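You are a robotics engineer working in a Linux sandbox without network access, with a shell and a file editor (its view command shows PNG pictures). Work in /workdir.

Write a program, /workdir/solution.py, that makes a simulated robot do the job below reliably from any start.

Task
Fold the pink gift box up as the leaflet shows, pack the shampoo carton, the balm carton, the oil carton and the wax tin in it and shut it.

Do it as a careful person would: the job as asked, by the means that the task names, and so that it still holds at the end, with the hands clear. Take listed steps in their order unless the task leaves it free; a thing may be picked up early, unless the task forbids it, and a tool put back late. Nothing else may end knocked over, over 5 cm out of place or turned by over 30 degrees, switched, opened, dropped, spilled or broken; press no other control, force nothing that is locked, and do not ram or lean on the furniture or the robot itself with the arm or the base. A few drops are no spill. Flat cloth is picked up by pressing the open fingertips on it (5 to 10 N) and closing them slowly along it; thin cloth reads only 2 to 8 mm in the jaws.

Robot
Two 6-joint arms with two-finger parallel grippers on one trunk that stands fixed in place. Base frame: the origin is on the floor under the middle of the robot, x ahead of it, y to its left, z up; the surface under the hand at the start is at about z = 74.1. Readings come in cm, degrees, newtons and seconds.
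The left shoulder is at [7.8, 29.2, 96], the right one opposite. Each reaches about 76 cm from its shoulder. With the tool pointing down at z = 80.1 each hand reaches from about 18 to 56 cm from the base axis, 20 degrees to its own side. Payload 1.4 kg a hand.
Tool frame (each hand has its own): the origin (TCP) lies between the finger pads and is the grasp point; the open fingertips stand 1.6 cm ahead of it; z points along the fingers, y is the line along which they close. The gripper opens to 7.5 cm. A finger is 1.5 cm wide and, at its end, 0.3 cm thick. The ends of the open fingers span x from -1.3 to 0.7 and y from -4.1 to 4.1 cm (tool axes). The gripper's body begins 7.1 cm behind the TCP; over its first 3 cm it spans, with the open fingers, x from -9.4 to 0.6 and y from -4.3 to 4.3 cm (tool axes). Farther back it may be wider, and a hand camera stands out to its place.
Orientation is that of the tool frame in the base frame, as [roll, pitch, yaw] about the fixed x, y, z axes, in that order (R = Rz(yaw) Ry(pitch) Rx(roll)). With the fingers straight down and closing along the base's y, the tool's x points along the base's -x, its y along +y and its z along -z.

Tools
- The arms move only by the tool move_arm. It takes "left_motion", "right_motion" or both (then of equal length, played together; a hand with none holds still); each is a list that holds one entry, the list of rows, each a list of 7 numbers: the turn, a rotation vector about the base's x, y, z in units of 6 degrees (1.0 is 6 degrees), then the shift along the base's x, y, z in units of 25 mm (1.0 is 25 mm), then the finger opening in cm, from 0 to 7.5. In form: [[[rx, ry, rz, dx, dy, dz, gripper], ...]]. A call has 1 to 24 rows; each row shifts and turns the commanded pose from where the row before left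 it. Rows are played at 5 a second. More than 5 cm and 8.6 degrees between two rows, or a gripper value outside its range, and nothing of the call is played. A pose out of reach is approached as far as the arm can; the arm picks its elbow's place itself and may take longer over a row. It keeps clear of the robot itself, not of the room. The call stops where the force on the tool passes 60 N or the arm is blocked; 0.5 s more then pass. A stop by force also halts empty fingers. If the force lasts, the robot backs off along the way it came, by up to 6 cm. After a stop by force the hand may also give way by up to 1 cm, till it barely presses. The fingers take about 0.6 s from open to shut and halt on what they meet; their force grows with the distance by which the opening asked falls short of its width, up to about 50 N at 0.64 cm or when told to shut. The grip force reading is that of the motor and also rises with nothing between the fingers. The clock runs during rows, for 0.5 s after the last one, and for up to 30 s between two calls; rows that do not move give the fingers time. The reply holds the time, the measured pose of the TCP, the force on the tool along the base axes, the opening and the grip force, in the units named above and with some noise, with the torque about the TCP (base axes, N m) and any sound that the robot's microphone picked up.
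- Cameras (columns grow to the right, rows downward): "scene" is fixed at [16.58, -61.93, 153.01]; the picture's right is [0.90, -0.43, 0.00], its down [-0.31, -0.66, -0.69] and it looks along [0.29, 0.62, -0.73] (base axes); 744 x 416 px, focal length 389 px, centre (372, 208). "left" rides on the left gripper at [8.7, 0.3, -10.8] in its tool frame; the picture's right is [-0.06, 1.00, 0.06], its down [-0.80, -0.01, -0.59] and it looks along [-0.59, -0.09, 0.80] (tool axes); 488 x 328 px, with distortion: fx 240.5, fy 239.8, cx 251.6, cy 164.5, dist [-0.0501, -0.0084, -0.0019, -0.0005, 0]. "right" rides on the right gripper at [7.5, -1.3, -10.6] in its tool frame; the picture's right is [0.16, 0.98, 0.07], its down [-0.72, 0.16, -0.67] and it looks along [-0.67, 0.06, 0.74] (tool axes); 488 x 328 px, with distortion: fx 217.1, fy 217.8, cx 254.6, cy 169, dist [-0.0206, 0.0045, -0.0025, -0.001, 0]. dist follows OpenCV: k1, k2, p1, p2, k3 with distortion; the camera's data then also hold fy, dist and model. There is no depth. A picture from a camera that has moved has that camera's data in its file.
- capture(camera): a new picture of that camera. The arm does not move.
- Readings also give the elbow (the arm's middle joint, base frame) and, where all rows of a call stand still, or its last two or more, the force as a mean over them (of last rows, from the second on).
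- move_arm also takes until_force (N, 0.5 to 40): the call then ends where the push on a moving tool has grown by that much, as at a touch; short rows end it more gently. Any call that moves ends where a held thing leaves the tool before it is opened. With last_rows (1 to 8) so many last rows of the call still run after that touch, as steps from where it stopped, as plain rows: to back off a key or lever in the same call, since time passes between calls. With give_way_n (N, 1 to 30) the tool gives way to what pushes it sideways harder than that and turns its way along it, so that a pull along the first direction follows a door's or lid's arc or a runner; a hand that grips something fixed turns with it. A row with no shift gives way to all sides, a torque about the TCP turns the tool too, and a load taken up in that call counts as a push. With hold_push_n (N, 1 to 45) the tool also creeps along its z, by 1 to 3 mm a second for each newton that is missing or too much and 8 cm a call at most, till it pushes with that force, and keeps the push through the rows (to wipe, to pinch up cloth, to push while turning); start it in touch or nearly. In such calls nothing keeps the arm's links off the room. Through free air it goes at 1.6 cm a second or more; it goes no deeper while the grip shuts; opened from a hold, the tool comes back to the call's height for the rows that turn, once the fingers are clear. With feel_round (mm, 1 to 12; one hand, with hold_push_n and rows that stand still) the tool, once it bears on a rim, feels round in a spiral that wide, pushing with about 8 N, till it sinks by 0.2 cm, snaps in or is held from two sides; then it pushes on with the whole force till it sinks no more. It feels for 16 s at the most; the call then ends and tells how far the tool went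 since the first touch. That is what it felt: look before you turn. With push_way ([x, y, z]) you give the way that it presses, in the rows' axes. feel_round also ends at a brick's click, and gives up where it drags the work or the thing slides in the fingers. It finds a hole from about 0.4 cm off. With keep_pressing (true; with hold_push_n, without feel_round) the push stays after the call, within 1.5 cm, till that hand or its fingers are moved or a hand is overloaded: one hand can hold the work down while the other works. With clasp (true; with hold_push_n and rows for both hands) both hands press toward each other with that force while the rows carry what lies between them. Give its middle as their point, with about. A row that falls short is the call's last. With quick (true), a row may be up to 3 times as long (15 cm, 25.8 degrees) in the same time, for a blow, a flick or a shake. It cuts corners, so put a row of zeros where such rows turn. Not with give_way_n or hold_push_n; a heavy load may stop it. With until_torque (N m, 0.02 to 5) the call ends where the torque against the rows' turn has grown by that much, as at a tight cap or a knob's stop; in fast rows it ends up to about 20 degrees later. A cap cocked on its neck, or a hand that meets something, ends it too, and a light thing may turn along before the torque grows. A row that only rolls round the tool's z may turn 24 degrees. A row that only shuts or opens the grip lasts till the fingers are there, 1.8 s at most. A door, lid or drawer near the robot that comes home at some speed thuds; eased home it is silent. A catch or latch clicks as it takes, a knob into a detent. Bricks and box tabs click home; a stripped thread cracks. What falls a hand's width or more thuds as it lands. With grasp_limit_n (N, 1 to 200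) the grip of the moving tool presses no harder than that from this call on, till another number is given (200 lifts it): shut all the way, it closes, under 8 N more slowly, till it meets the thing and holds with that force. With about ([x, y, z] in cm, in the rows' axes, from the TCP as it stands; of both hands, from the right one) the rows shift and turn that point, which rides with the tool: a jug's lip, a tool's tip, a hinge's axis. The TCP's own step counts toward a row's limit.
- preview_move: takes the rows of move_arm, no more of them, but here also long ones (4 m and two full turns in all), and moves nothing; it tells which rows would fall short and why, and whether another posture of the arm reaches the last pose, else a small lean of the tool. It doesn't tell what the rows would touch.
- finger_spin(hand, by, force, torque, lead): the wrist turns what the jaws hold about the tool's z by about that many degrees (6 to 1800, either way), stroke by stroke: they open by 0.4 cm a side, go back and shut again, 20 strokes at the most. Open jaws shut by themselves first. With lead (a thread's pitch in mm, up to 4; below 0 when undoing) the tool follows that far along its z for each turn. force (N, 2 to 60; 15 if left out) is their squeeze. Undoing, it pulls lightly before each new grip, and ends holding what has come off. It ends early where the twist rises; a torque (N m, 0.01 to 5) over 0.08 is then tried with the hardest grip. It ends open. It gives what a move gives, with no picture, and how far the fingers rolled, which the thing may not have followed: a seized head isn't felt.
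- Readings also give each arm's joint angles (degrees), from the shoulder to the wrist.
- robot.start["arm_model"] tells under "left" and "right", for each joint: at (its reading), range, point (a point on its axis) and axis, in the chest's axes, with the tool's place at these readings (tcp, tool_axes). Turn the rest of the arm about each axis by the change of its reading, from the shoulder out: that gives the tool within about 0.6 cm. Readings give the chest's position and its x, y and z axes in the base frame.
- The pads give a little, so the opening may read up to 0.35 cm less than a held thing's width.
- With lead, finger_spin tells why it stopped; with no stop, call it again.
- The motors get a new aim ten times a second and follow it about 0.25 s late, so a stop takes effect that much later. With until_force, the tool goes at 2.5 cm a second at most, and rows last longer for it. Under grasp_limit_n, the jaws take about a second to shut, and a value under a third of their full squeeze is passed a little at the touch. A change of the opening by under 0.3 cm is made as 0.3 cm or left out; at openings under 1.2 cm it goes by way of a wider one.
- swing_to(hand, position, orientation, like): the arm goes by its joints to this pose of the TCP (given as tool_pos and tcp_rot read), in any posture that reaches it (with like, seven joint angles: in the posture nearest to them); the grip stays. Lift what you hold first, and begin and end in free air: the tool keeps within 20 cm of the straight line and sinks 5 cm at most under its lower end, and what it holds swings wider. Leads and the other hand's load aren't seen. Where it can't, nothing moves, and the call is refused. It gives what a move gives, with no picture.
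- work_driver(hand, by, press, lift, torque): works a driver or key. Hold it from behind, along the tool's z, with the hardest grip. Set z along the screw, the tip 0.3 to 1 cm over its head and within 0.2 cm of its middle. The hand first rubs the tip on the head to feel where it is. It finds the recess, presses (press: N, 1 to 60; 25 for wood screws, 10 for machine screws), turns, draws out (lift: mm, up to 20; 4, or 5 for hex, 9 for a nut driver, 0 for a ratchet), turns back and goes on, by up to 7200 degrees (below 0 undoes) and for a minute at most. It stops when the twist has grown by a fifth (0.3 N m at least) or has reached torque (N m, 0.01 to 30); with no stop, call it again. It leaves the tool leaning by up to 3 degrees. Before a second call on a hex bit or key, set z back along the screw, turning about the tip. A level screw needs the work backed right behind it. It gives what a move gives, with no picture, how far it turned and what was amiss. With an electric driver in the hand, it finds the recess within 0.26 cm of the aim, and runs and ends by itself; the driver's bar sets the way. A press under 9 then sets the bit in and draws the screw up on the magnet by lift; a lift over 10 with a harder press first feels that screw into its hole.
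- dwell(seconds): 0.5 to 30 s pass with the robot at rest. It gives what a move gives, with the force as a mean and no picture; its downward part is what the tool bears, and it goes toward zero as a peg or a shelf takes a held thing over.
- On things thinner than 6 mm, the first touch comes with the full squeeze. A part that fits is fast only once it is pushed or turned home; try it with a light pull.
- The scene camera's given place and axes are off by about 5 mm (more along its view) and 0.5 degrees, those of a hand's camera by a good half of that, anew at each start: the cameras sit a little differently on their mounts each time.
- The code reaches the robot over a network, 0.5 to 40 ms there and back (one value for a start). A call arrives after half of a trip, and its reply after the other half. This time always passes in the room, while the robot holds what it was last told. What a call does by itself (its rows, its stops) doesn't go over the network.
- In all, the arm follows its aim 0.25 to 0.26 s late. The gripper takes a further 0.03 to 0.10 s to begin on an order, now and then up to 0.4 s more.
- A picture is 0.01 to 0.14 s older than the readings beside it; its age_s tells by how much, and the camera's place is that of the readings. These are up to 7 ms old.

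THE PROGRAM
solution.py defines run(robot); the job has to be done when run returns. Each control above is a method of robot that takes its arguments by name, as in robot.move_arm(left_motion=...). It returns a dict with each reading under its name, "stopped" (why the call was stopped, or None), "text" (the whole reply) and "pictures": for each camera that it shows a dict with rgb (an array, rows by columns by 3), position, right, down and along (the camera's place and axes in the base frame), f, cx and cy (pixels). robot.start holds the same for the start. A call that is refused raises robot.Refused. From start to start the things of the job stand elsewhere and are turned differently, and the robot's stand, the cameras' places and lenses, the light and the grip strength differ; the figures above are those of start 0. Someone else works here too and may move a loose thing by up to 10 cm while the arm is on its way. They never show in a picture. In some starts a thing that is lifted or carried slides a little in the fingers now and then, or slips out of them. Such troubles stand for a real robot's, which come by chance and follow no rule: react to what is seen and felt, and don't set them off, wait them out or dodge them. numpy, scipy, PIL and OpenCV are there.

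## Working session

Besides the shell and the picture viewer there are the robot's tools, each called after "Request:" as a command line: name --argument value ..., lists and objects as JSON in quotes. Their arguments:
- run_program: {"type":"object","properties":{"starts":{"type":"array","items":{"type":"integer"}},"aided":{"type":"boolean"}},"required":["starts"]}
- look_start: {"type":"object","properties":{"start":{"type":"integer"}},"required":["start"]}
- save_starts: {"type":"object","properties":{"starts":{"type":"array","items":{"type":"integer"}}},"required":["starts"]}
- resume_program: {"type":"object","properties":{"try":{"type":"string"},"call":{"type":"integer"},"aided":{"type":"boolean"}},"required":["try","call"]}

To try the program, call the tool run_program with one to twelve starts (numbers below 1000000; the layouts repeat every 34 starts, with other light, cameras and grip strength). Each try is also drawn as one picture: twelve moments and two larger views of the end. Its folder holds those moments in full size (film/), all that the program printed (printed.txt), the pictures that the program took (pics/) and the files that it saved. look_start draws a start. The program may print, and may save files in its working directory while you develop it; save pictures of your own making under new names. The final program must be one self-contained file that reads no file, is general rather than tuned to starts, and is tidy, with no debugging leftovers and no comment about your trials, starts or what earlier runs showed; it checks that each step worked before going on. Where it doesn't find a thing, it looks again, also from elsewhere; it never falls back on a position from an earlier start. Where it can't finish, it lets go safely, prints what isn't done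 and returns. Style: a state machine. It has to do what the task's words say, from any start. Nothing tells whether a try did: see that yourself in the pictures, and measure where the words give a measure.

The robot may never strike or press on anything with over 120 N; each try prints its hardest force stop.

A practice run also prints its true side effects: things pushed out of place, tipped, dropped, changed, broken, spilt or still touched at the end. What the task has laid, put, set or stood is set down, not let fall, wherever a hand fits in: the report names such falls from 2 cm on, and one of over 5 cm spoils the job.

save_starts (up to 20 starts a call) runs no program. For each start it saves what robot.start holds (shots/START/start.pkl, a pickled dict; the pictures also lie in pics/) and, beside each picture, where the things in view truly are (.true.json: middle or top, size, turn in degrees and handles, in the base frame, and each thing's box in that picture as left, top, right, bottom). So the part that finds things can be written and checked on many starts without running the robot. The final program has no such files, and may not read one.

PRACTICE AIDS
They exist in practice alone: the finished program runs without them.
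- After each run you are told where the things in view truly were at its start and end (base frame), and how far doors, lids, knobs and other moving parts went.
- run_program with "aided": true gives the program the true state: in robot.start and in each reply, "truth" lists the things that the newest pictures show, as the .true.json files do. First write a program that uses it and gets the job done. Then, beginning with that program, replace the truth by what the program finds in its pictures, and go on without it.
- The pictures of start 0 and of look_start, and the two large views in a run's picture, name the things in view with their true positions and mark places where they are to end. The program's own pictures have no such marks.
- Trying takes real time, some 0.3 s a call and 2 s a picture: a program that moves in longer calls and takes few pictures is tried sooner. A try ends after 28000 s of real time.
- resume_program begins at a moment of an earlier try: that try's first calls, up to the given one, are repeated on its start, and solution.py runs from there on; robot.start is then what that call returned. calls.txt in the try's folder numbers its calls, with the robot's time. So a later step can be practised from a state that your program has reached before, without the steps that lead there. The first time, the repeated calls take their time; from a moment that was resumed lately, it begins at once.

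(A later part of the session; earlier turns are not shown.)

```bash
cd /workdir && sed -n 1,260p src/f_fold.py
```

```text
# ---------------------------------------------------------------- folding

OUTER, INNER = 1, -1


def fingertip(lean, across):
    """The lowest corner of a fingertip when the hand leans so far toward its camera."""
    return np.array([0.4 if lean >= 0 else -0.55, across, 1.6])


class Stance(namedtuple("Stance", "world hand crease along turn lean")):
    """A hand that closes across a crease. Places are given as x (out from the crease) and z (over the table)."""

    def frame(self):
        return self.world.box() @ crease_frame(self.crease)

    def point(self, finger, grip):
        return fingertip(self.lean, -np.sign(self.turn) * finger * grip / 2)

    def step(self, x, z, tilt, grip, finger=OUTER, force=(0, 0)):
        """A positive tilt raises the outer finger."""
        F, point = self.frame(), self.point(finger, grip)
        R = F[:3, :3] @ rot(EY, -tilt) @ rot(EZ, self.turn) @ DOWN @ rot(EY, -self.lean)
        return Step(tool_at(R, apply(F, (x, self.along, z)), point), grip, F[:3, :3] @ (force[0], 0, force[1]), point)

    def where(self, arm, finger=OUTER):
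        return apply(inv(self.frame()) @ arm.place(), self.point(finger, arm.width))[::2]

    def as_aimed(self, arm):
        """This stance, at that place along the crease where the arm aims now."""
        return self._replace(along=apply(inv(self.frame()) @ fk(arm.hand, arm.aim + arm.error()), self.point(0, 0))[1])

    def polar(self, panel, y):
        """How far from the crease, and at which angle, this place on a panel's middle line now is."""
        x, _, z = apply(inv(self.frame()) @ self.world.poses()[panel], (0, y, MID))
        return np.hypot(x, z - MID), heading((x, z - MID))

    def shove(self, x, aside=0.0):
        """The shut fingertips grazing the table, so far aside along the crease."""
        return self._replace(along=self.along + aside).step(x, 0, -8, 0.2, INNER, (0, -1.5))

    def astride(self, z, grip):
        """The fingertips at this height on either side of the standing wall."""
        return self.step(-0.35 if self.crease == "front" else 4 * cos(self.world.angle(self.crease)), z, 0, grip, 0)

    def pinch(self, x, tilt, width, press, squeeze=0.0):
        """The inner finger presses on the card at x, and the jaws are told to shut to less than this width."""
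        return self.step(x, BOARD, tilt, width, INNER, (0, -press))._replace(grip=width - squeeze)

    def bend(self, x, radius, angle, press):
        """A pinch whose outer fingertip is behind a flap at this angle, so far from its crease."""
        across = behind(radius, angle) - (x, BOARD)
        step = self.pinch(x, heading(across), norm(across), press)
        return step._replace(point=self.point(np.interp(angle, (110, 160), (-1, 0)), step.grip))

    def scoop(self, length, angle, push=0.0, overlap=1.8):
        """The slanted outer finger under the edge of a flap at this angle, and later behind it."""
        steep = max(angle, 65)
        x, z = behind(length, angle) - overlap * np.array([cos(steep), sin(steep)])
        inward = -np.interp(steep - angle, (0, 25), (0, push))
        return self.step(x, max(z, 0.1), -25, 3.0, force=(inward * cos(angle), inward * sin(angle)))

    def heave(self, length, angle, push=0.0):
        """The slanted, shut fingers under the lid's far end, and later behind it, as it rises with the back wall."""
        steep = max(angle, 66)
        x, z = behind(length, angle) - 2 * np.array([cos(steep), sin(steep)])
        inward = -np.interp(steep - angle, (0, 30), (0, push))
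        return self.step(x, max(z, 0.3), -40, 0.2, INNER, (inward * cos(angle), inward * sin(angle)))

    def lower(self, angle, push=0.0, brace=0.0):
        """The inner finger on the lid, at this angle to the upright back wall; the outer one closes in behind the wall."""
        place = behind(np.interp(angle, (66, 90), (5, 6.5)), 90 + angle) + (0, WALL)
        across = (np.interp(angle, (40, 64), (2.5, MID)), 3.8) - place
        return self.step(*place, max(heading(across), -40), min(norm(across), WIDE), INNER,
                         (-brace - push * cos(angle), -push * sin(angle)))

    def tuck(self, lid, flap, push=0.0):
        """From the front, the shut fingertips on the middle of the lid's flap, when lid and flap are at these angles."""
        T = self.world.poses(changes={"lid": lid + 90 - self.world.angle("back"), "flap": flap})["flap"]
        x, _, z = apply(inv(self.frame()) @ T, PANELS["flap"].crease + (0, 2.0, -0.35))
        return self.step(x, z, -25, 0.2, INNER, (-push, 0))

    def curl(self, wall, over, outside=0.0, force=(0, 0)):
        """The fingertips behind the inner wall, when the front wall and the roll over it are at these angles."""
        x, z = behind(WALL, wall) + 0.66 * np.array([cos(wall + over / 2), sin(wall + over / 2)]) + behind(3.1, wall + over) - MID
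        return self.step(x + outside, z, -25, 1.0, INNER, force)

    def prop(self, wall, tilt=-30, grip=WIDE, push=0.0, outside=0.0):
        """The outer finger behind the top of the front wall, when that is at this angle."""
        x, z = behind(WALL, wall) - 0.8 * np.array([cos(max(wall, 60)), sin(max(wall, 60))])
        return self.step(x + outside, max(z, 0.2), tilt, grip, OUTER, (-push, 0))

    def sleeve(self, z, grip, down=0.0, gap=0.0):
        """The jaws over the upright front wall, with the outer fingertip at this height and gap from it."""
        return self.step(MID + gap, z, 0, grip, OUTER, (0, -down))


def behind(radius, angle):
    """The place on the outer face of a flap at this angle, so far from its crease."""
    return np.array([radius * cos(angle) + MID * sin(angle), MID + radius * sin(angle) - MID * cos(angle)])


class Astride(namedtuple("Astride", "world hand ear turn skew lean")):
    """A hand astride a side wall at an ear. Places are given from the ear's crease: inward, and along the wall."""

    def step(self, finger, inward, along, z, grip, tilt=0, force=(0, 0)):
        """That finger's leading corner at this place; a tilt lowers the outer finger."""
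        box, signs = self.world.box(), -np.sign(PANELS[self.ear].crease) * (1, 1, 0)
        R = rot(EY, -signs[0] * tilt) @ rot(EZ, self.turn + self.skew) @ DOWN @ rot(EY, -self.lean)
        point = fingertip(-self.fin_leads(), -finger * np.sign(R[0, 1]) * signs[0] * grip / 2)
        place = signs * (inward - HALF_X, along - 7.82, 0) + z * EZ
        return Step(box @ tool_at(R, place, point), grip, box[:3, :3] @ (signs * (*force, 0)), point)

    def fin_leads(self):
        return int(self.turn * PANELS[self.ear].crease[1] < 0)

    def poke(self, angle, push=0.0):
        """The outer fingertip low behind the ear, where it does not tip the side wall."""
        inward, along = (4.4 * sin(angle), -4.4 * cos(angle)) if angle > 0 else (6 * sin(angle), -4.4)
        return self.step(OUTER, inward, along, 1.3, np.clip(2.8 - inward, 3.5, WIDE), 18,
                         (push * cos(angle), push * sin(angle)))

    def swing(self, angle, push=0.0, outside=1.6):
        """The inner finger behind the ear's top edge, and the other one so far outside the wall."""
        lead = 2.5 * np.tan(RAD * (42 - self.lean if self.fin_leads() else self.lean))
        inward, along = 3.5 * sin(angle) - MID * cos(angle), -3.5 * cos(angle) - MID * sin(angle)
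        return self.step(INNER, inward, along - lead, 2.2, inward + outside, 0, (push * cos(angle), push * sin(angle)))


class Hold(namedtuple("Hold", "world hand place turn lean grip")):
    """Fingertips that press the box to the table."""

    def step(self, force=(0, 0, 0)):
        box, point = self.world.box(), fingertip(self.lean, 0)
        R = box[:3, :3] @ rot(EZ, self.turn) @ DOWN @ rot(EY, -self.lean)
        return Step(tool_at(R, apply(box, self.place), point), self.grip, force, point)


def flap_length(name):
    outline = PANELS[name].outline
    return apply(inv(crease_frame(name)), np.column_stack([outline, np.zeros(len(outline))]))[:, 0].max()


class Folder(Rig):
    """The ways of bending the card."""

    def stances(self, crease, alongs, leans=(-12, -3, 4, 12, 19, 26)):
        for hand, along, turn, lean in itertools.product(HANDS, alongs, (90, -90), leans):
            yield 0.02 * abs(lean - 4) + 0.06 * abs(along - alongs[0]), Stance(self.world, hand, crease, along, turn, lean)

    def holds(self, places, blocks=(), z=BOARD, grip=6.0, leans=(-20, 3, 20, 35), force=22):
        """Ranked ways of pressing on the box at these places, of which the first is liked best."""
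        options = []
        for hand, place, turn, lean in itertools.product(HANDS, places, range(0, 360, 30), leans):
            hold = Hold(self.world, hand, (*place, z), turn, lean, grip)
            options.append((0.05 * norm(np.subtract(place, places[0])) + 0.012 * abs(lean), hand,
                            [hold.step(-force * EZ), hold.step().raised(7.5 - z)], hold))
        return self.rank(options, self.standing() + list(blocks), True)

    def press(self, hold, force):
        arm = self.arms[hold.hand]
        arm.settle(hold.step().raised(1))
        if arm.miss(hold.step())[2] > 1.8:
            raise Setback("something is in the way of the holding hand")
        arm.go(hold.step(), hold.step(-force * EZ))
        self.world.loosen_box(0.3, 1)

    def release(self, hold):
        arm = self.arms[hold.hand]
        arm.relax()
        self.lift(hold.hand)
        self.world.loosen_box(0.8, 2)

    def take_hold(self, hold, hand, step, force):
        """One hand holds the box down, and the other waits over its first step."""
        self.travel(**{hold.hand: self.over(hold.step()), hand: self.over(step)})
        self.look_again()
        self.press(hold, force)

    def look_again(self, cameras=CAMERAS):
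        """A look that also makes sure that the box still is where the step was planned for."""
        before = self.world.x[:2].copy()
        self.look(cameras)
        if norm(self.world.x[:2] - before) > 2.5:
            raise Setback("the box has been moved")

    def open_way(self, place):
        """Whether the box can go straight to this place (x, y, yaw) without touching the goods or what lies behind it."""
        world, gaps = self.world, []
        dots = np.reshape([good.dots() - 2 * EZ for good in world.goods.values()], (-1, 3))
        for between in np.linspace(world.x[World.PLACE], place, 5):
            with world.box_at(between):
                blocks = panel_blocks(world.poses())
            gaps.append((min(block_distance(dots, *block).min(initial=9) for block in blocks),
                         world.depth - max(self.inland(corners_of(block)).max() for block in blocks)))
        return np.all(np.min(gaps, 0) > np.minimum(np.subtract(gaps[0], 0.2), 1.0))

    def berths(self, least):
        """Places between the arms, so far behind the table's edge at least, to which the box could be drawn."""
        world = self.world
        square = world.x[3] + wrap(heading(world.table[:, 0]) - world.x[3], 180)
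        for depth, aside, turn in itertools.product(np.arange(least, 22, 3), range(-16, 17, 8), (0, -14, 14, -28, 28)):
            x = (world.table[:3, 3] @ world.table[:3, 0] + depth - aside * world.table[1, 0]) / world.table[0, 0]
            if 33 < x < max(41, world.table[0, 3] + 17):
                yield np.array([x, aside, square + turn])

    def moves(self, least):
        """Places to which the box can be brought, each with the way of doing so."""
        if self.handles():
            yield from ((place, partial(self.drag, place)) for place in self.berths(least))
            return
        for (name, end), length, slant in itertools.product((("front", 9.8), ("back", 23.8)), (6, 12), (0, -0.45, 0.45)):
            pushes = [(cost, s.hand, [s.shove(end + 2).raised(7), s.shove(end + 2), s.shove(end - length, slant * length)], s)
                      for cost, s in self.stances(name, (6 * slant,), (-12, 4, 20, 35))]
            stance = self.best(self.rank(pushes, self.standing(), True))[1]
            if stance:
                before, after = apply(stance.frame(), [(end, stance.along, 0), (end - length, stance.along + slant * length, 0)])
                middle = after + rot(EZ, 2.2 * slant * length) @ (self.world.x[:3] - before)
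                place = np.array([*middle[:2], self.world.x[3] + 2.2 * slant * length])
                if min(self.inland([before, after])) > 2 and self.inland(middle) > 8:
                    yield place, partial(self.shove, stance, end, length, slant, place)

    def arrange(self, plan, least=7.0, fair=-3.0):
        """The best plan, after bringing the box to a better place if the plan is less than fair where it is."""
        for _ in range(3):
            here, found = self.world.x[World.PLACE], plan()
            score = found[0] - 5 * max(least - 1.5 - self.inland(self.world.x[:3]), 0)
            best = (score + 1, None)
            for place, move in sorted(self.moves(least), key=lambda m: norm((m[0] - here) * (1, 1, 0.3))) if score < fair else ():
                if best[0] < fair + 0.5 or not best[1]:
                    if self.open_way(place):
                        with self.world.box_at(place):
                            best = max(best, (plan()[0], move), key=lambda pair: pair[0])
            if not best[1]:
                break
            best[1]()
        else:
            found = plan()
        if found[1] is None:
            raise Setback("the hands have no room for the next step")
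        return found[1:]

    def shove(self, stance, end, length, slant, place):
        """Pushes the flat blank on by one of its ends, with the fingertips grazing the table."""
        arm = self.arms[stance.hand]
        self.alone(stance.hand, stance.shove(end + 2))
        self.look_again([stance.hand, "scene"])
        arm.settle(stance.shove(end + 2).raised(1))
        arm.go(stance.shove(end + 2), stance.shove(end - length - 1, slant * length), speed=0.6, rest=1)
        self.world.x[World.PLACE] = place
        self.world.loosen_box(2, 6)
        arm.relax()
        self.lift(stance.hand)
        self.look()

    def handles(self):
        """The walls that stand, and by which the box can be drawn."""
        return [name for name in (*SIDES, "front") if abs(self.world.angle(name) - 90) < 16]
```

```bash
cd /workdir && sed -n 261,520p src/f_fold.py
```

```text
    def drag(self, place):
        """Takes the box by a wall and draws it to this place (x, y, yaw)."""
        world, here, options = self.world, self.world.x[World.PLACE], []
        for cost, s in itertools.chain(*[self.stances(name, (0, -4, 4)) for name in self.handles()]):
            with world.box_at(place):
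                room = self.room(s.hand, [s.astride(7, 3.5), s.astride(2.8, 3.5)], self.standing())[0]
            if room > -1:
                options.append((cost - self.comfort(room), s.hand, [s.astride(7, 3.5), s.astride(2.8, 3.5)], s))
        stance = self.best(self.rank(options, self.standing()))[1]
        if stance is None:
            if norm(place - here) < 6:
                raise Setback("no hand can draw the box")
            return self.drag((here + place) / 2)
        arm = self.arms[stance.hand]
        self.alone(stance.hand, stance.astride(7, 3.5))
        self.look_again([stance.hand, "scene"])
        arm.settle(stance.astride(5.8, 3.5))
        arm.go(stance.astride(2.8, 3.5), stance.astride(2.8, 0), speed=0.6, rest=2, grasp_limit_n=35)
        grasp, path = inv(arm.place()) @ world.box(), []
        for between in np.linspace(world.x[World.PLACE], place, 5):
            with world.box_at(between):
                path.append(stance.astride(3.0, 0))
        arm.go(*path, speed=0.7, rest=1)
        box = arm.place() @ grasp
        world.x[World.PLACE] = *box[:2, 3], here[2] + wrap(heading(box[:, 0]) - here[2])
        world.loosen_box(1, 5)
        arm.relax()
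        arm.go(arm.here()._replace(grip=3.5), grasp_limit_n=200)
        self.lift(stance.hand)
        self.look()

    def straddle(self, stance, x, press):
        """Presses the inner finger on the card at x with the outer one just on the table; tells at which tilt."""
        arm = self.arms[stance.hand]
        arm.glide(stance.step(x, 2.5, -4.4, WIDE, INNER))
        self.look([stance.hand])
        arm.settle(stance.step(x, 1.1, -4.4, WIDE, INNER))
        arm.go(stance.pinch(x, -4.4, WIDE, 0), stance.pinch(x, -4.4, WIDE, 5), speed=0.3)
        for tilt in np.arange(-4.4, 0, 0.7):
            arm.go(stance.pinch(x, tilt, WIDE, press))
            if arm.force @ stance.frame()[:3, 0] > -0.14 * press:
                break
        return tilt

    def crack(self, stance, length, top=26, press=28):
        """Lifts a flat flap by its edge till its crease gives. The inner finger slides, which keeps the pinch tight."""
        arm, level = self.arms[stance.hand], self.straddle(stance, length - 7.05, press)

        def pinched(tilt, more=0.0):
            width = np.interp(tilt, (level, 12, top), (6.6, 5.6, 5.4))
            x = np.sqrt(length ** 2 - (width * sin(max(tilt + 2, 0))) ** 2) - width * cos(tilt)
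            return stance.step(x, BOARD, tilt, width + more, INNER, (-0.2 * press, -press))

        arm.go(stance.pinch(length - 7.05, level, 7.2, press, 0.6), rest=1)
        arm.go(*[pinched(tilt) for tilt in (*np.arange(level, 12, 1.2), *np.linspace(13, top, 4))])
        arm.go(pinched(top, 1.0))
        self.let_go(stance, stance.where(arm, INNER)[0], top)

    def let_go(self, stance, x, tilt):
        self.arms[stance.hand].glide(stance.pinch(x, tilt, WIDE, 0), stance.step(x + 0.3, 2.5, 26, WIDE, INNER),
                                     speed=1.5, grasp_limit_n=200)
        self.world.loosen_box(0.5, 2)

    def gauge(self, stance):
        """Looks from two sides, since one view can't tell a flat flap from a lifted one."""
        arm, first = self.arms[stance.hand], self.world.pin(self.picture(stance.hand), self.doubts)
        arm.glide(stance.step(max(stance.where(arm, INNER)[0], -3), 3, 0, WIDE, INNER))
        self.inspect([stance.hand, "scene"], [first])

    def ratchet(self, stance, length, top, press=24):
        """Takes a flap whose edge is off the table as far over as one pinch can."""
        arm, start = self.arms[stance.hand], self.world.angle(stance.crease)
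        edge = behind(length, start)
        x = max(max(edge[0], 0.3) + 0.5 - WIDE, -length - 0.8)
        level = np.interp(edge[1], (1, 2, 4), (-4, -1, 5))
        radius = min(length - 1.2, 0.15 - 0.5 * x)

        def on_edge(angle, tilt):
            return (behind(length, angle) - (x, BOARD)) @ (cos(tilt), sin(tilt))

        arm.settle(stance.step(x, 1.1, level, WIDE, INNER))
        arm.go(stance.pinch(x, level, WIDE, 0), stance.pinch(x, level, WIDE, press))
        if start < 70:
            arm.go(stance.pinch(x, level, 6.9, press, 0.8), rest=2, grasp_limit_n=0.45 * press)
            for tilt in (14, 28):
                width = arm.width - 0.6
                arm.go(stance.pinch(x, tilt, width, press, min(1.2, width - on_edge(110, 28))), speed=0.5)
            while on_edge(105, 28) < arm.width < width - 0.5:
                width = arm.width - 0.5
                arm.go(stance.pinch(x, 28, width, press, 0.8), speed=0.5, rest=1)
        if start >= 70 or arm.width < on_edge(100, 28):
            path = [stance.bend(x, radius, angle, press) for angle in np.linspace(100, top if radius > 1.9 else 120, 6)]
            arm.go(*path, speed=0.5, rest=1, grasp_limit_n=0.7 * press)
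            arm.go(*path[::-1], speed=0.5)
        arm.go(stance.pinch(x, 20, WIDE, press), speed=0.5, grasp_limit_n=200)
        self.let_go(stance, x, 20)

    def flap_options(self, name, alongs, length=None, whole=True):
        """Ranked stances for lifting a flap's edge and, if whole, for working it right over."""
        length = length or flap_length(name)
        return self.rank([(cost + 2 * (s.lean < -5), s.hand, [
            s.step(length - 7, 7, 0, WIDE, INNER), s.pinch(length - 7, -4.5, WIDE, 28), s.pinch(length - 6.5, 28, 6, 26)]
            + whole * [s.bend(-length - 0.8, 0.55 + length / 2, angle, 24) for angle in (126, 170)], s)
            for cost, s in self.stances(name, alongs)], self.standing(but="back" if "lid" in lineage(name) else name), True)

    def on_lid(self, stance, back):
        """The inner finger over its place on the lid, when the back wall is at this angle."""
        world, step = self.world, stance.step(flap_length(stance.crease) - 7, 2.5, -4.4, WIDE, INNER)
        place = apply(inv(world.box()) @ step.T, step.point)
        lid = world.poses(changes={"back": back, "lid": min(world.angle("lid"), back)})["lid"]
        return step._replace(T=tool_at(step.T[:3, :3], apply(lid, place), step.point))

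    def bear_down(self, stance):
        """Brings the springy lid down near the table with the inner finger."""
        world = self.world
        self.arms[stance.hand].glide(*[self.on_lid(stance, back) for back in np.linspace(world.angle("back"), 0, 4)], speed=1.2)
        for name in ("back", "lid"):
            world.expect(name, min(world.angle(name), 6), 4)

    def ear_stance(self, name):
        end = np.sign(PANELS[name].crease[1])
        places = [(x, -end * y) for x in (0, -4, 4) for y in (3, 10.5, 16)]

        def plan():
            options = []
            for hand, turn, skew, lean in itertools.product(HANDS, (90, -90), (0, -12, 12), (16, 26, 36)):
                s = Astride(self.world, hand, name, turn, skew, lean)
                steps = [s.poke(-35).raised(6), s.poke(-35), s.poke(100, 2), s.swing(30), s.swing(90, 2), s.swing(180)]
                options.append((0.1 * abs(skew) + 0.04 * (36 - lean), hand, steps, s))
            return self.choose(self.rank(options, self.standing()), self.holds(places))

        return self.arrange(plan)

    def poke_ear(self, stance):
        arm, start = self.arms[stance.hand], min(self.world.angle(stance.ear) - 15, -30)
        arm.glide(stance.poke(start).raised(5))
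        self.look([stance.hand])
        arm.settle(stance.poke(start))
        arm.go(*[stance.poke(angle, 2) for angle in range(0, 81, 20)], speed=0.6)
        arm.go(*[stance.poke(angle) for angle in (50, 20)])

    def turn_ear(self, stance, top):
        """Swings an ear in, and pinches it toward its side wall up to the top angle."""
        arm, start = self.arms[stance.hand], self.world.angle(stance.ear) - 25
        arm.glide(stance.swing(start).raised(4))
        self.look([stance.hand])
        arm.settle(stance.swing(start))
        arm.go(*[stance.swing(angle, 1.5) for angle in np.linspace(start, 110, 5)], stance.swing(130, 1.5, 0.5), speed=0.6)
        arm.go(stance.swing(145, 0, 0.1), stance.swing(top, 0, 0.1), speed=0.3, rest=2, grasp_limit_n=25)
        arm.go(stance.swing(135, 0, 0.1), *[stance.swing(angle) for angle in (110, 90, 70)], speed=0.6, grasp_limit_n=200)

    def front_stance(self):
        def plan():
            works = self.rank([(cost, s.hand, [s.scoop(11, 0).raised(6), s.scoop(11, 0), s.scoop(9.7, 95), s.curl(25, 30, 3),
                                               s.prop(20), s.prop(86, -42), s.sleeve(1.8, 1.0, 32), s.sleeve(1.8, 6)], s)
                               for cost, s in self.stances("front", (0, -2, 2))], self.standing("front"))
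            return self.choose(works, self.holds([(x, y) for x in (0, -3, 3) for y in (4, 5.5)]))

        return self.arrange(plan, 7, -4.5)

    def scoop_front(self, stance):
        """Gets a finger under the lifted front edge, and raises the three front panels by it."""
        arm, length = self.arms[stance.hand], stance.polar("inner", -17.9)[0]
        arm.settle(stance.scoop(11.2, 0).raised(0.5))
        arm.go(stance.step(10.6, 0, -25, 3, force=(0, -2)))
        arm.follow([stance.scoop(length, angle, 4) for angle in range(6, 96)], 1, 8, 1.3)
        arm.go(*[stance.scoop(length, angle) for angle in (80, 60, 45)], stance.scoop(11.5, 40))

    def curl_front(self, stance):
        """Stands the front wall up and bends its rim far over, so that the rim will not keep the tabs from going home."""
        arm, angle = self.arms[stance.hand], self.world.angle
        start, bent = np.clip(angle("front") - 8, 0, 50), angle("rim") + angle("inner")
        outside = stance.curl(start, bent, 1.2 + 2.6 * max(cos(start + bent), 0))
        arm.glide(self.over(outside))
        arm.settle(outside)
        arm.go(*[stance.curl(wall, bent, 0, (-wall / 60, 0)) for wall in np.linspace(start, 88, 5)], speed=0.7)
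        arm.go(*[stance.curl(86, over, 0, (-3 * cos(over), -3 * sin(over))) for over in np.linspace(bent, 75, 4)], speed=0.5)
        arm.go(*[stance.curl(wall, 152 - 0.9 * wall, 0, (0, -7)) for wall in (65, 45, 30, 20)], speed=0.4, rest=2)
        arm.go(stance.curl(25, 100), stance.curl(25, 60))

    def roll_front(self, stance):
        """Props the front wall upright, and rolls the inner wall over the ears and down."""
        arm, start = self.arms[stance.hand], np.clip(self.world.angle("front") - 5, 12, 50)
        arm.glide(self.over(stance.prop(start, outside=1.8)))
        arm.settle(stance.prop(start, outside=1.8))
        arm.go(*[stance.prop(wall, push=2.5) for wall in np.linspace(start, 86, 5)], speed=0.6)
        arm.go(stance.prop(86, -42, WIDE, 2.5), stance.prop(86, -42, 5.0, 2.5), speed=0.6, rest=1)
        arm.go(stance.prop(86, -22, 4.5, 1.5), speed=0.4)
        for down in (2, 7, 12, 18):
            if stance.where(arm, INNER)[1] > 2.3:
                arm.go(stance.sleeve(2.2, 3.1, down, 0.7), speed=0.3, rest=1)

    def stroke_front(self, stance):
        """Pinches the rolled wall shut and strokes it downward, which sets the tabs in their slots."""
        arm = self.arms[stance.hand]
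        for squeeze in (20, 32, 45):
            if arm.width > 1.1 and not self.tabs_clicked():
                arm.go(stance.sleeve(1.8, 1.0)._replace(grip=0), speed=0.3, rest=4, grasp_limit_n=squeeze)
        for down in (14, 20, 26, 32):
            if not self.tabs_clicked() and stance.where(arm)[1] > 0.9 and arm.width > 0.5:
                arm.go(stance.sleeve(1.8, 1.0, down)._replace(grip=0), speed=0.2, rest=1, grasp_limit_n=16)
        shut = 0.5 < arm.width < 1.4 and stance.where(arm)[1] < 3.8
        arm.relax()
        arm.go(stance.sleeve(max(stance.where(arm)[1], 1.8), 6.8, gap=0.6), speed=0.5, grasp_limit_n=200)
        if not shut:
            raise Setback("the front wall did not roll over")

    def press_tabs(self, x):
        """Presses on the rolled wall from above, ever harder, till the tabs click."""
        hold, = self.arrange(lambda: self.best(self.holds([(x, -7.7)], z=TOP, grip=0.3, leans=(0, 10), force=32)))
        self.alone(hold.hand, hold.step())
        self.look([hold.hand])
        self.press(hold, 14)
        for force in (22, 30, 38):
            if not self.tabs_clicked() and self.arms[hold.hand].miss(hold.step())[2] > -0.7:
                self.arms[hold.hand].go(hold.step(-force * EZ), speed=0.3, rest=2)
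        self.release(hold)
        self.inspect()

    def tabs_clicked(self):
        return sum(arm.clicks for arm in self.arms.values()) >= 2

    def lid_options(self, length, last):
        return self.rank([(cost + 0.3 * abs(s.along), s.hand, [
            s.heave(length + 3, 0).raised(7), *[s.heave(length, angle) for angle in (0, 35, 75)],
            *[s.lower(angle, angle / 9) for angle in (30, 66, 90) if angle <= last]], s)
            for cost, s in self.stances("back", (0, -2, 2), (-12, 4, 20, 35))], self.standing("back"))

    def raise_lid(self, stance, panel, y):
        """Lifts the lid by its far end, then pushes it low down, so that it is the back wall that comes upright."""
        arm, (length, start) = self.arms[stance.hand], stance.polar(panel, y)
        start = min(start, 70)
        outside = stance.heave(length + 3, start - 3)
        arm.glide(self.over(outside))
        arm.settle(outside.raised(0.3))
        if start < 8:
            arm.go(stance.heave(length + 2, 0)._replace(force=-2 * EZ))
        arm.go(*[stance.heave(length, start + more, 2) for more in (1, 3, 6)], speed=0.6)
        arm.go(*[stance.heave(length - 0.8, angle, 2) for angle in np.arange(start + 12, 78, 6)], speed=0.9)
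        arm.go(stance.heave(16, 85), stance.heave(12.5, 95), stance.lower(30, 2), speed=0.7)
```

```bash
cd /workdir && cat src/h_job.py src/i_run.py
```

```text
# ---------------------------------------------------------------- the job

FRONT_COURSE = {"front": (0, 3, 3, 28, 20, 58, 82, 50, 90), "rim": (0, 3, 6, 18, 60, 30, 42, 55, 80),
                "inner": (0, 8, 50, 12, 18, 14, 16, 55, 99)}
LID_COURSE = {"back": (0, 15, 45, 64, 80, 90), "lid": (0, 6, 15, 47, 62, 91)}


class Job(Packer):
    """The steps of the job. Each looks what is left to do, does it and checks it, or raises a Setback."""

    def survey(self):
        """Finds the blank, the table's edge and the goods, and measures the arms' errors against the blank."""
        world = self.world
        views = [self.picture(camera) for camera in CAMERAS]
        if world.find_box(views, np.arange(-180, 180, 4)) < 0.45 or world.observe(views, {}) < 0.6:
            self.park()
            raise Setback("the blank is not in view")
        for hand, (turn, height) in itertools.product(HANDS, ((-40, 13), (20, 9), (-90, 9))):
            place = (np.clip(world.x[0] - 7, 33, 38), 9 * SIDE[hand], world.x[2] + height)
            self.alone(hand, Step(tool_at(rot(EZ, turn * SIDE[hand]) @ DOWN, place), 3.0))
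            views.append(self.picture(hand))
            world.sight_fingers(views[-1], self.arms[hand].width)
            world.observe(views[-1:], {})
        self.park()
        world.find_table(views + self.look())
        self.seek_goods(KINDS, views)

    def crease(self, name, stance, top, goal):
        """Works a flap over in pinches, each up to the top angle, till it stays at the goal."""
        self.doubts = {name: (0, 120)}
        for _ in range(14):
            if self.world.angle(name) >= goal:
                return
            if self.world.angle(name) < 7:
                self.crack(stance, flap_length(name))
            else:
                self.ratchet(stance, flap_length(name), top)
            self.gauge(stance)
        raise Setback(f"the {name.strip('+-')} does not stay up")

    def fold_side(self):
        """Folds up the side that the hands can best get at."""
        names = [name for name in SIDES if self.world.angle(name) < 82]
        if names:
            stance, = self.arrange(lambda: max((self.best(self.flap_options(name, (0, -3, 3, -6, 6))) for name in names),
                                               key=lambda plan: plan[0]))
            name = stance.crease
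            self.alone(stance.hand, stance.step(flap_length(name) - 7, 0, 0, WIDE, INNER))
            self.look_again()
            self.crease(name, stance, 172, 85)
            self.lift(stance.hand)
            self.look(doubts={end + name[-1]: (-45, 5) for end in ("front ear", "back ear")})

    def fold_ears(self):
        for name in ("front ear+", "back ear+", "front ear-", "back ear-"):
            self.doubts = {name: (-45, 130)}
            for _ in range(4):
                if self.world.angle(name) >= 84:
                    break
                stance, hold = self.ear_stance(name)
                self.take_hold(hold, stance.hand, stance.poke(-30), 15)
                if self.world.angle(name) < 35:
                    self.poke_ear(stance)
                    self.lift(stance.hand)
                    self.inspect()
                if self.world.angle(name) > 15:
                    self.turn_ear(stance, 178)
                    self.lift(stance.hand)
                self.release(hold)
                self.inspect()
            if self.world.angle(name) < 78:
                raise Setback("an ear does not stay in")

    def front_turn(self):
        return sum(map(self.world.angle, FRONT_COURSE))

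    def fold_front(self):
        world, self.doubts = self.world, FRONT_COURSE
        if not self.tabs_clicked():
            if self.front_turn() < 18:
                stance, = self.arrange(lambda: self.best(self.flap_options("rim", (0, -1.5, 1.5), 5.07, False)))
                self.alone(stance.hand, stance.step(-2, 0, 0, WIDE, INNER))
                self.crack(stance, 5.07, 30)
                self.gauge(stance)
                self.lift(stance.hand)
            stance, hold = self.front_stance()
            self.take_hold(hold, stance.hand, stance.scoop(11, 0), 24)
            if self.front_turn() < 42:
                self.scoop_front(stance)
                self.lift(stance.hand)
            self.inspect()
            if self.front_turn() < 42:
                raise Setback("the front wall did not come up")
            if self.front_turn() - world.angle("front") < 62:
                self.curl_front(stance)
                self.lift(stance.hand)
                self.inspect()
            self.roll_front(stance)
            self.stroke_front(stance)
            self.lift(stance.hand)
            self.release(hold)
            self.inspect()
        for x in (0, -4, 4):
            if not self.tabs_clicked() and self.front_turn() > 245:
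                self.press_tabs(x)
        if not self.tabs_clicked():
            raise Setback("the tabs have not clicked home")
        self.doubts = {}
        for name, angle in {"front": 89.5, "rim": 80, "inner": 99}.items():
            world.expect(name, angle)
        for name in (*SIDES, "front ear+", "front ear-"):
            world.expect(name, 89.3)

    def raise_back(self):
        world = self.world
        if world.angle("flap") < 10:
            stance, = self.arrange(lambda: self.best(self.flap_options("flap", (0, -3, 3), whole=False)))
            self.alone(stance.hand, stance.step(-3, 0, 0, WIDE, INNER))
            self.crease("flap", stance, 100, 10)
            self.lift(stance.hand)

        def plan():
            raised = panel_blocks(world.poses(changes={"back": 90, "lid": 30}))
            return self.choose(self.lid_options(23.6, 30), self.holds([(0, -3), (0, -5), (-3, -5), (3, -5)], raised[5:7]))

        stance, hold = self.arrange(plan, 7, -7.5)
        arm, self.doubts = self.arms[stance.hand], LID_COURSE
        self.take_hold(hold, stance.hand, stance.heave(26.6, 0), 14)
        self.raise_lid(stance, "flap", 32)
        self.look(doubts={"back": (0, 60, 92), "lid": (0, 30, 30)})
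        stood = world.angle("back") > 70
        arm.go(stance.heave(12.5, 95), stance.heave(16, 70), stance.heave(22, 35), stance.heave(28, 22))
        self.look(doubts=LID_COURSE)
        self.lift(stance.hand)
        self.release(hold)
        if not stood:
            raise Setback("the back wall did not come up")

    def fold_tucks(self):
        """The wings must stand by themselves to pass the sides. The flap is to keep its spring, which holds the lid."""
        world = self.world
        for name, top, goal in (("wing+", 178, 89), ("wing-", 178, 89), ("flap", 102, 45)):
            if world.angle(name) < goal:
                stance, hold = self.arrange(lambda: self.choose(self.flap_options(name, (0, -2, 2)),
                                                                self.holds([(x, y) for x in (0, -3, 3) for y in (-3, 0)])))
                self.take_hold(hold, stance.hand, self.on_lid(stance, world.angle("back")), 12)
                self.bear_down(stance)
                self.crease(name, stance, top, goal)
                world.expect("back", 25, 5)
                self.lift(stance.hand)
                self.release(hold)
                self.doubts = LID_COURSE
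                self.inspect()

    def pack(self):
        world = self.world
        for name in [name for name in KINDS if name not in world.packed]:
            for _ in range(3):
                self.seek_goods([name])
                if name not in world.goods:
                    raise Setback(f"the {name} is not in view")
                picks = self.grasps(world.goods[name], 1.6)
                if self.best(picks)[0] > -4:
                    break
                self.draw_near(world.goods[name])
            else:
                raise Setback(f"the {name} can't be taken")

            def plan():
                pairs = itertools.product(picks, self.grasps(self.slot(world.goods[name])[0], 0))
                return max(((self.comfort(a[0]) + self.comfort(b[0] + 1) - a[1], a[4], b[4]) for a, b in pairs
                            if (a[4].hand, a[4].lean) == (b[4].hand, b[4].lean) and b[0] > 0.1),
                           key=lambda pair: pair[0], default=(-np.inf, None, None))

            take, put = self.arrange(plan, 8)
            self.pick(world.goods[name], take)
            self.stow(put)

    def lid_angle(self):
        return self.world.angle("back") + self.world.angle("lid") - 90

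    def shut(self):
        world = self.world

        def plan():
            fronts = self.rank([(cost + 0.3 * abs(s.along), s.hand, [
                s.step(0.6, 0.2, -32, 0.2, INNER), s.step(4, 10, -25, 0.2, INNER), s.step(-1.5, 9, -25, 0.2, INNER),
                s.step(-2.5, TOP, -10, 0.2, INNER, (0, -14))], s)
                for cost, s in self.stances("front", (0, -2, 2), (-12, 4, 20, 35))], self.standing("back"))
            return self.choose(self.lid_options(20, 90), fronts)

        back, front = self.arrange(plan, 13.5, -7.5)
        pusher, tucker = self.arms[back.hand], self.arms[front.hand]
        self.travel(**{back.hand: self.over(back.heave(23, 0)), front.hand: front.step(4, 8, -32, 0.2, INNER)})
        self.look(doubts=LID_COURSE)
        tucker.settle(front.step(1.5, 1, -32, 0.2, INNER))
        tucker.go(front.step(0.6, 0.6, -32, 0.2, INNER), front.step(0.6, 0.2, -32, 0.2, INNER, (0, -6)))
        self.raise_lid(back, "lid", 28.16)
        pusher.go(*[back.lower(angle, 2.5) for angle in (40, 48, 56)], speed=0.5)
        tucker.relax()
        tucker.glide(front.step(3.5, 2, -32, 0.2, INNER), front.step(4, 9, -25, 0.2, INNER))
        aim = 60
        for _ in range(4):
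            world.loosen_box(0.6, 2)
            self.look(doubts={"back": (88, 88), "lid": (30, 85)})
            back = back.as_aimed(pusher)
            if abs(self.lid_angle() - 67) < 3.5:
                break
            aim += np.clip(0.8 * (67 - self.lid_angle()), -8, 8)
            pusher.go(back.lower(aim, 2.5), speed=0.4)
        if abs(self.lid_angle() - 66) > 8:
            raise Setback("the lid does not come down")
        self.tuck_flap(back, front, aim)
        if self.lid_angle() < 84:
            raise Setback("the lid does not stay shut")

    def tuck_flap(self, back, front, aim):
        """One hand braces the lid's hinge; the other bends the flap in by its middle and draws it down into the box."""
        world, pusher, tucker = self.world, self.arms[back.hand], self.arms[front.hand]
        tucker.settle(front.tuck(self.lid_angle(), world.angle("flap")).raised(1.2))
        self.look([front.hand])
        lid = self.lid_angle()
        tucker.settle(front.tuck(lid, world.angle("flap") - 15))
        for flap, push in ((65, 1.0), (80, 2.2), (93, 3.4), (105, 4.6)):
            tucker.go(front.tuck(lid, flap, push), speed=0.4)
            pusher.go(back.lower(aim, 2.5, push))
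        world.loosen_box(0.6, 2)
        world.expect("lid", world.angle("lid"), 4)
        self.look(doubts={"flap": (45, 130)})
        back, front = back.as_aimed(pusher), front.as_aimed(tucker)
        for angle in np.linspace(lid, 81, 4)[1:]:
            tucker.go(front.tuck(angle, 105, 4.6), speed=0.4)
            pusher.go(back.lower(aim + angle - lid, 2.5, 4.6), speed=0.3)
        for flap, push in ((80, 2.3), (30, 0)):
            tucker.go(front.tuck(80, flap, push), speed=0.4)
            pusher.go(back.lower(85, 6, push), speed=0.3)
        pusher.go(back.lower(89, 9), speed=0.3)
        tucker.glide(front.step(1, 8.5, -20, 0.2, INNER))
        world.loosen_box(0.6, 2)
        world.expect("lid", 87, 4)
        self.look(doubts={"flap": (20, 100)})
        tucker.glide(front.step(-2.5, 7.5, -10, 0.2, INNER))
        tucker.go(front.step(-2.5, TOP, -10, 0.2, INNER, (0, -12)), speed=0.4)
        pusher.relax()
        pusher.glide(pusher.here()._replace(grip=WIDE).raised(0.4), pusher.here()._replace(grip=WIDE).raised(5), speed=0.5)
        tucker.relax()
        self.lift(front.hand)
        world.loosen_box(0.6, 2)
        self.look(doubts=LID_COURSE)

    def clear_up(self):
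        self.park()
        self.look(doubts=LID_COURSE)

    def recover(self):
        """Lets go gently, clears the hands, and looks how things stand."""
        for arm in self.arms.values():
            arm.relax()
        for arm in self.arms.values():
            if arm.carried and arm.width > arm.carried.size[1] - 0.9:
                self.set_down(arm)
            arm.carried = None
            arm.go(arm.here()._replace(grip=min(arm.width + 3.5, WIDE)), speed=0.5, grasp_limit_n=200)
        self.lift(*HANDS)
        self.park()
        self.world.loosen_box(1.5, 4)
        if self.world.angle("back") > 3 and self.doubts is not LID_COURSE:
            self.look(doubts=LID_COURSE)
        self.inspect()


# ---------------------------------------------------------------- the state machine

class State(enum.Enum):
    """The states in their order: what each is for, its step, and how often that may be tried."""
    SURVEY = ("find the blank", Job.survey, 3)
    ONE_SIDE = ("fold up one side", Job.fold_side, 4)
    OTHER_SIDE = ("fold up the other side", Job.fold_side, 4)
    EARS = ("turn in the ears", Job.fold_ears, 5)
    FRONT = ("roll the front wall over and click its tabs home", Job.fold_front, 6)
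    BACK = ("fold up the back wall", Job.raise_back, 4)
    TUCKS = ("fold the wings and the flap", Job.fold_tucks, 5)
    PACK = ("pack the goods", Job.pack, 10)
    SHUT = ("shut the lid", Job.shut, 5)
    CLEAR = ("take the hands clear", Job.clear_up, 3)
    DONE = ("", None, 0)

    def __init__(self, purpose, step, tries):
        self.purpose, self.step, self.tries = purpose, step, tries

    def onward(self):
        """This state and those after it."""
        return list(State)[list(State).index(self):]


def attempt(job, step):
    """Takes a step, and tells whether it worked."""
    try:
        step(job)
        return True
    except (Setback, job.robot.Refused) as trouble:
        print("Setback:", trouble)
        return False


def work(job, state):
    failures = dict.fromkeys(State, 0)
    while state is not State.DONE and failures[state] < state.tries:
        if not attempt(job, state.step):
            failures[state] += 1
            any(attempt(job, Job.recover) for _ in range(3))
        elif state is State.CLEAR and job.lid_angle() < 84:
            state = State.SHUT
            failures[state] += 1
        else:
            state = state.onward()[1]
    return state


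def run(robot):
    left = work(Job(robot), State.SURVEY).onward()[:-1]
    print("Not done: " + "; ".join(state.purpose for state in left) if left else "The box is folded, packed and shut.")
```

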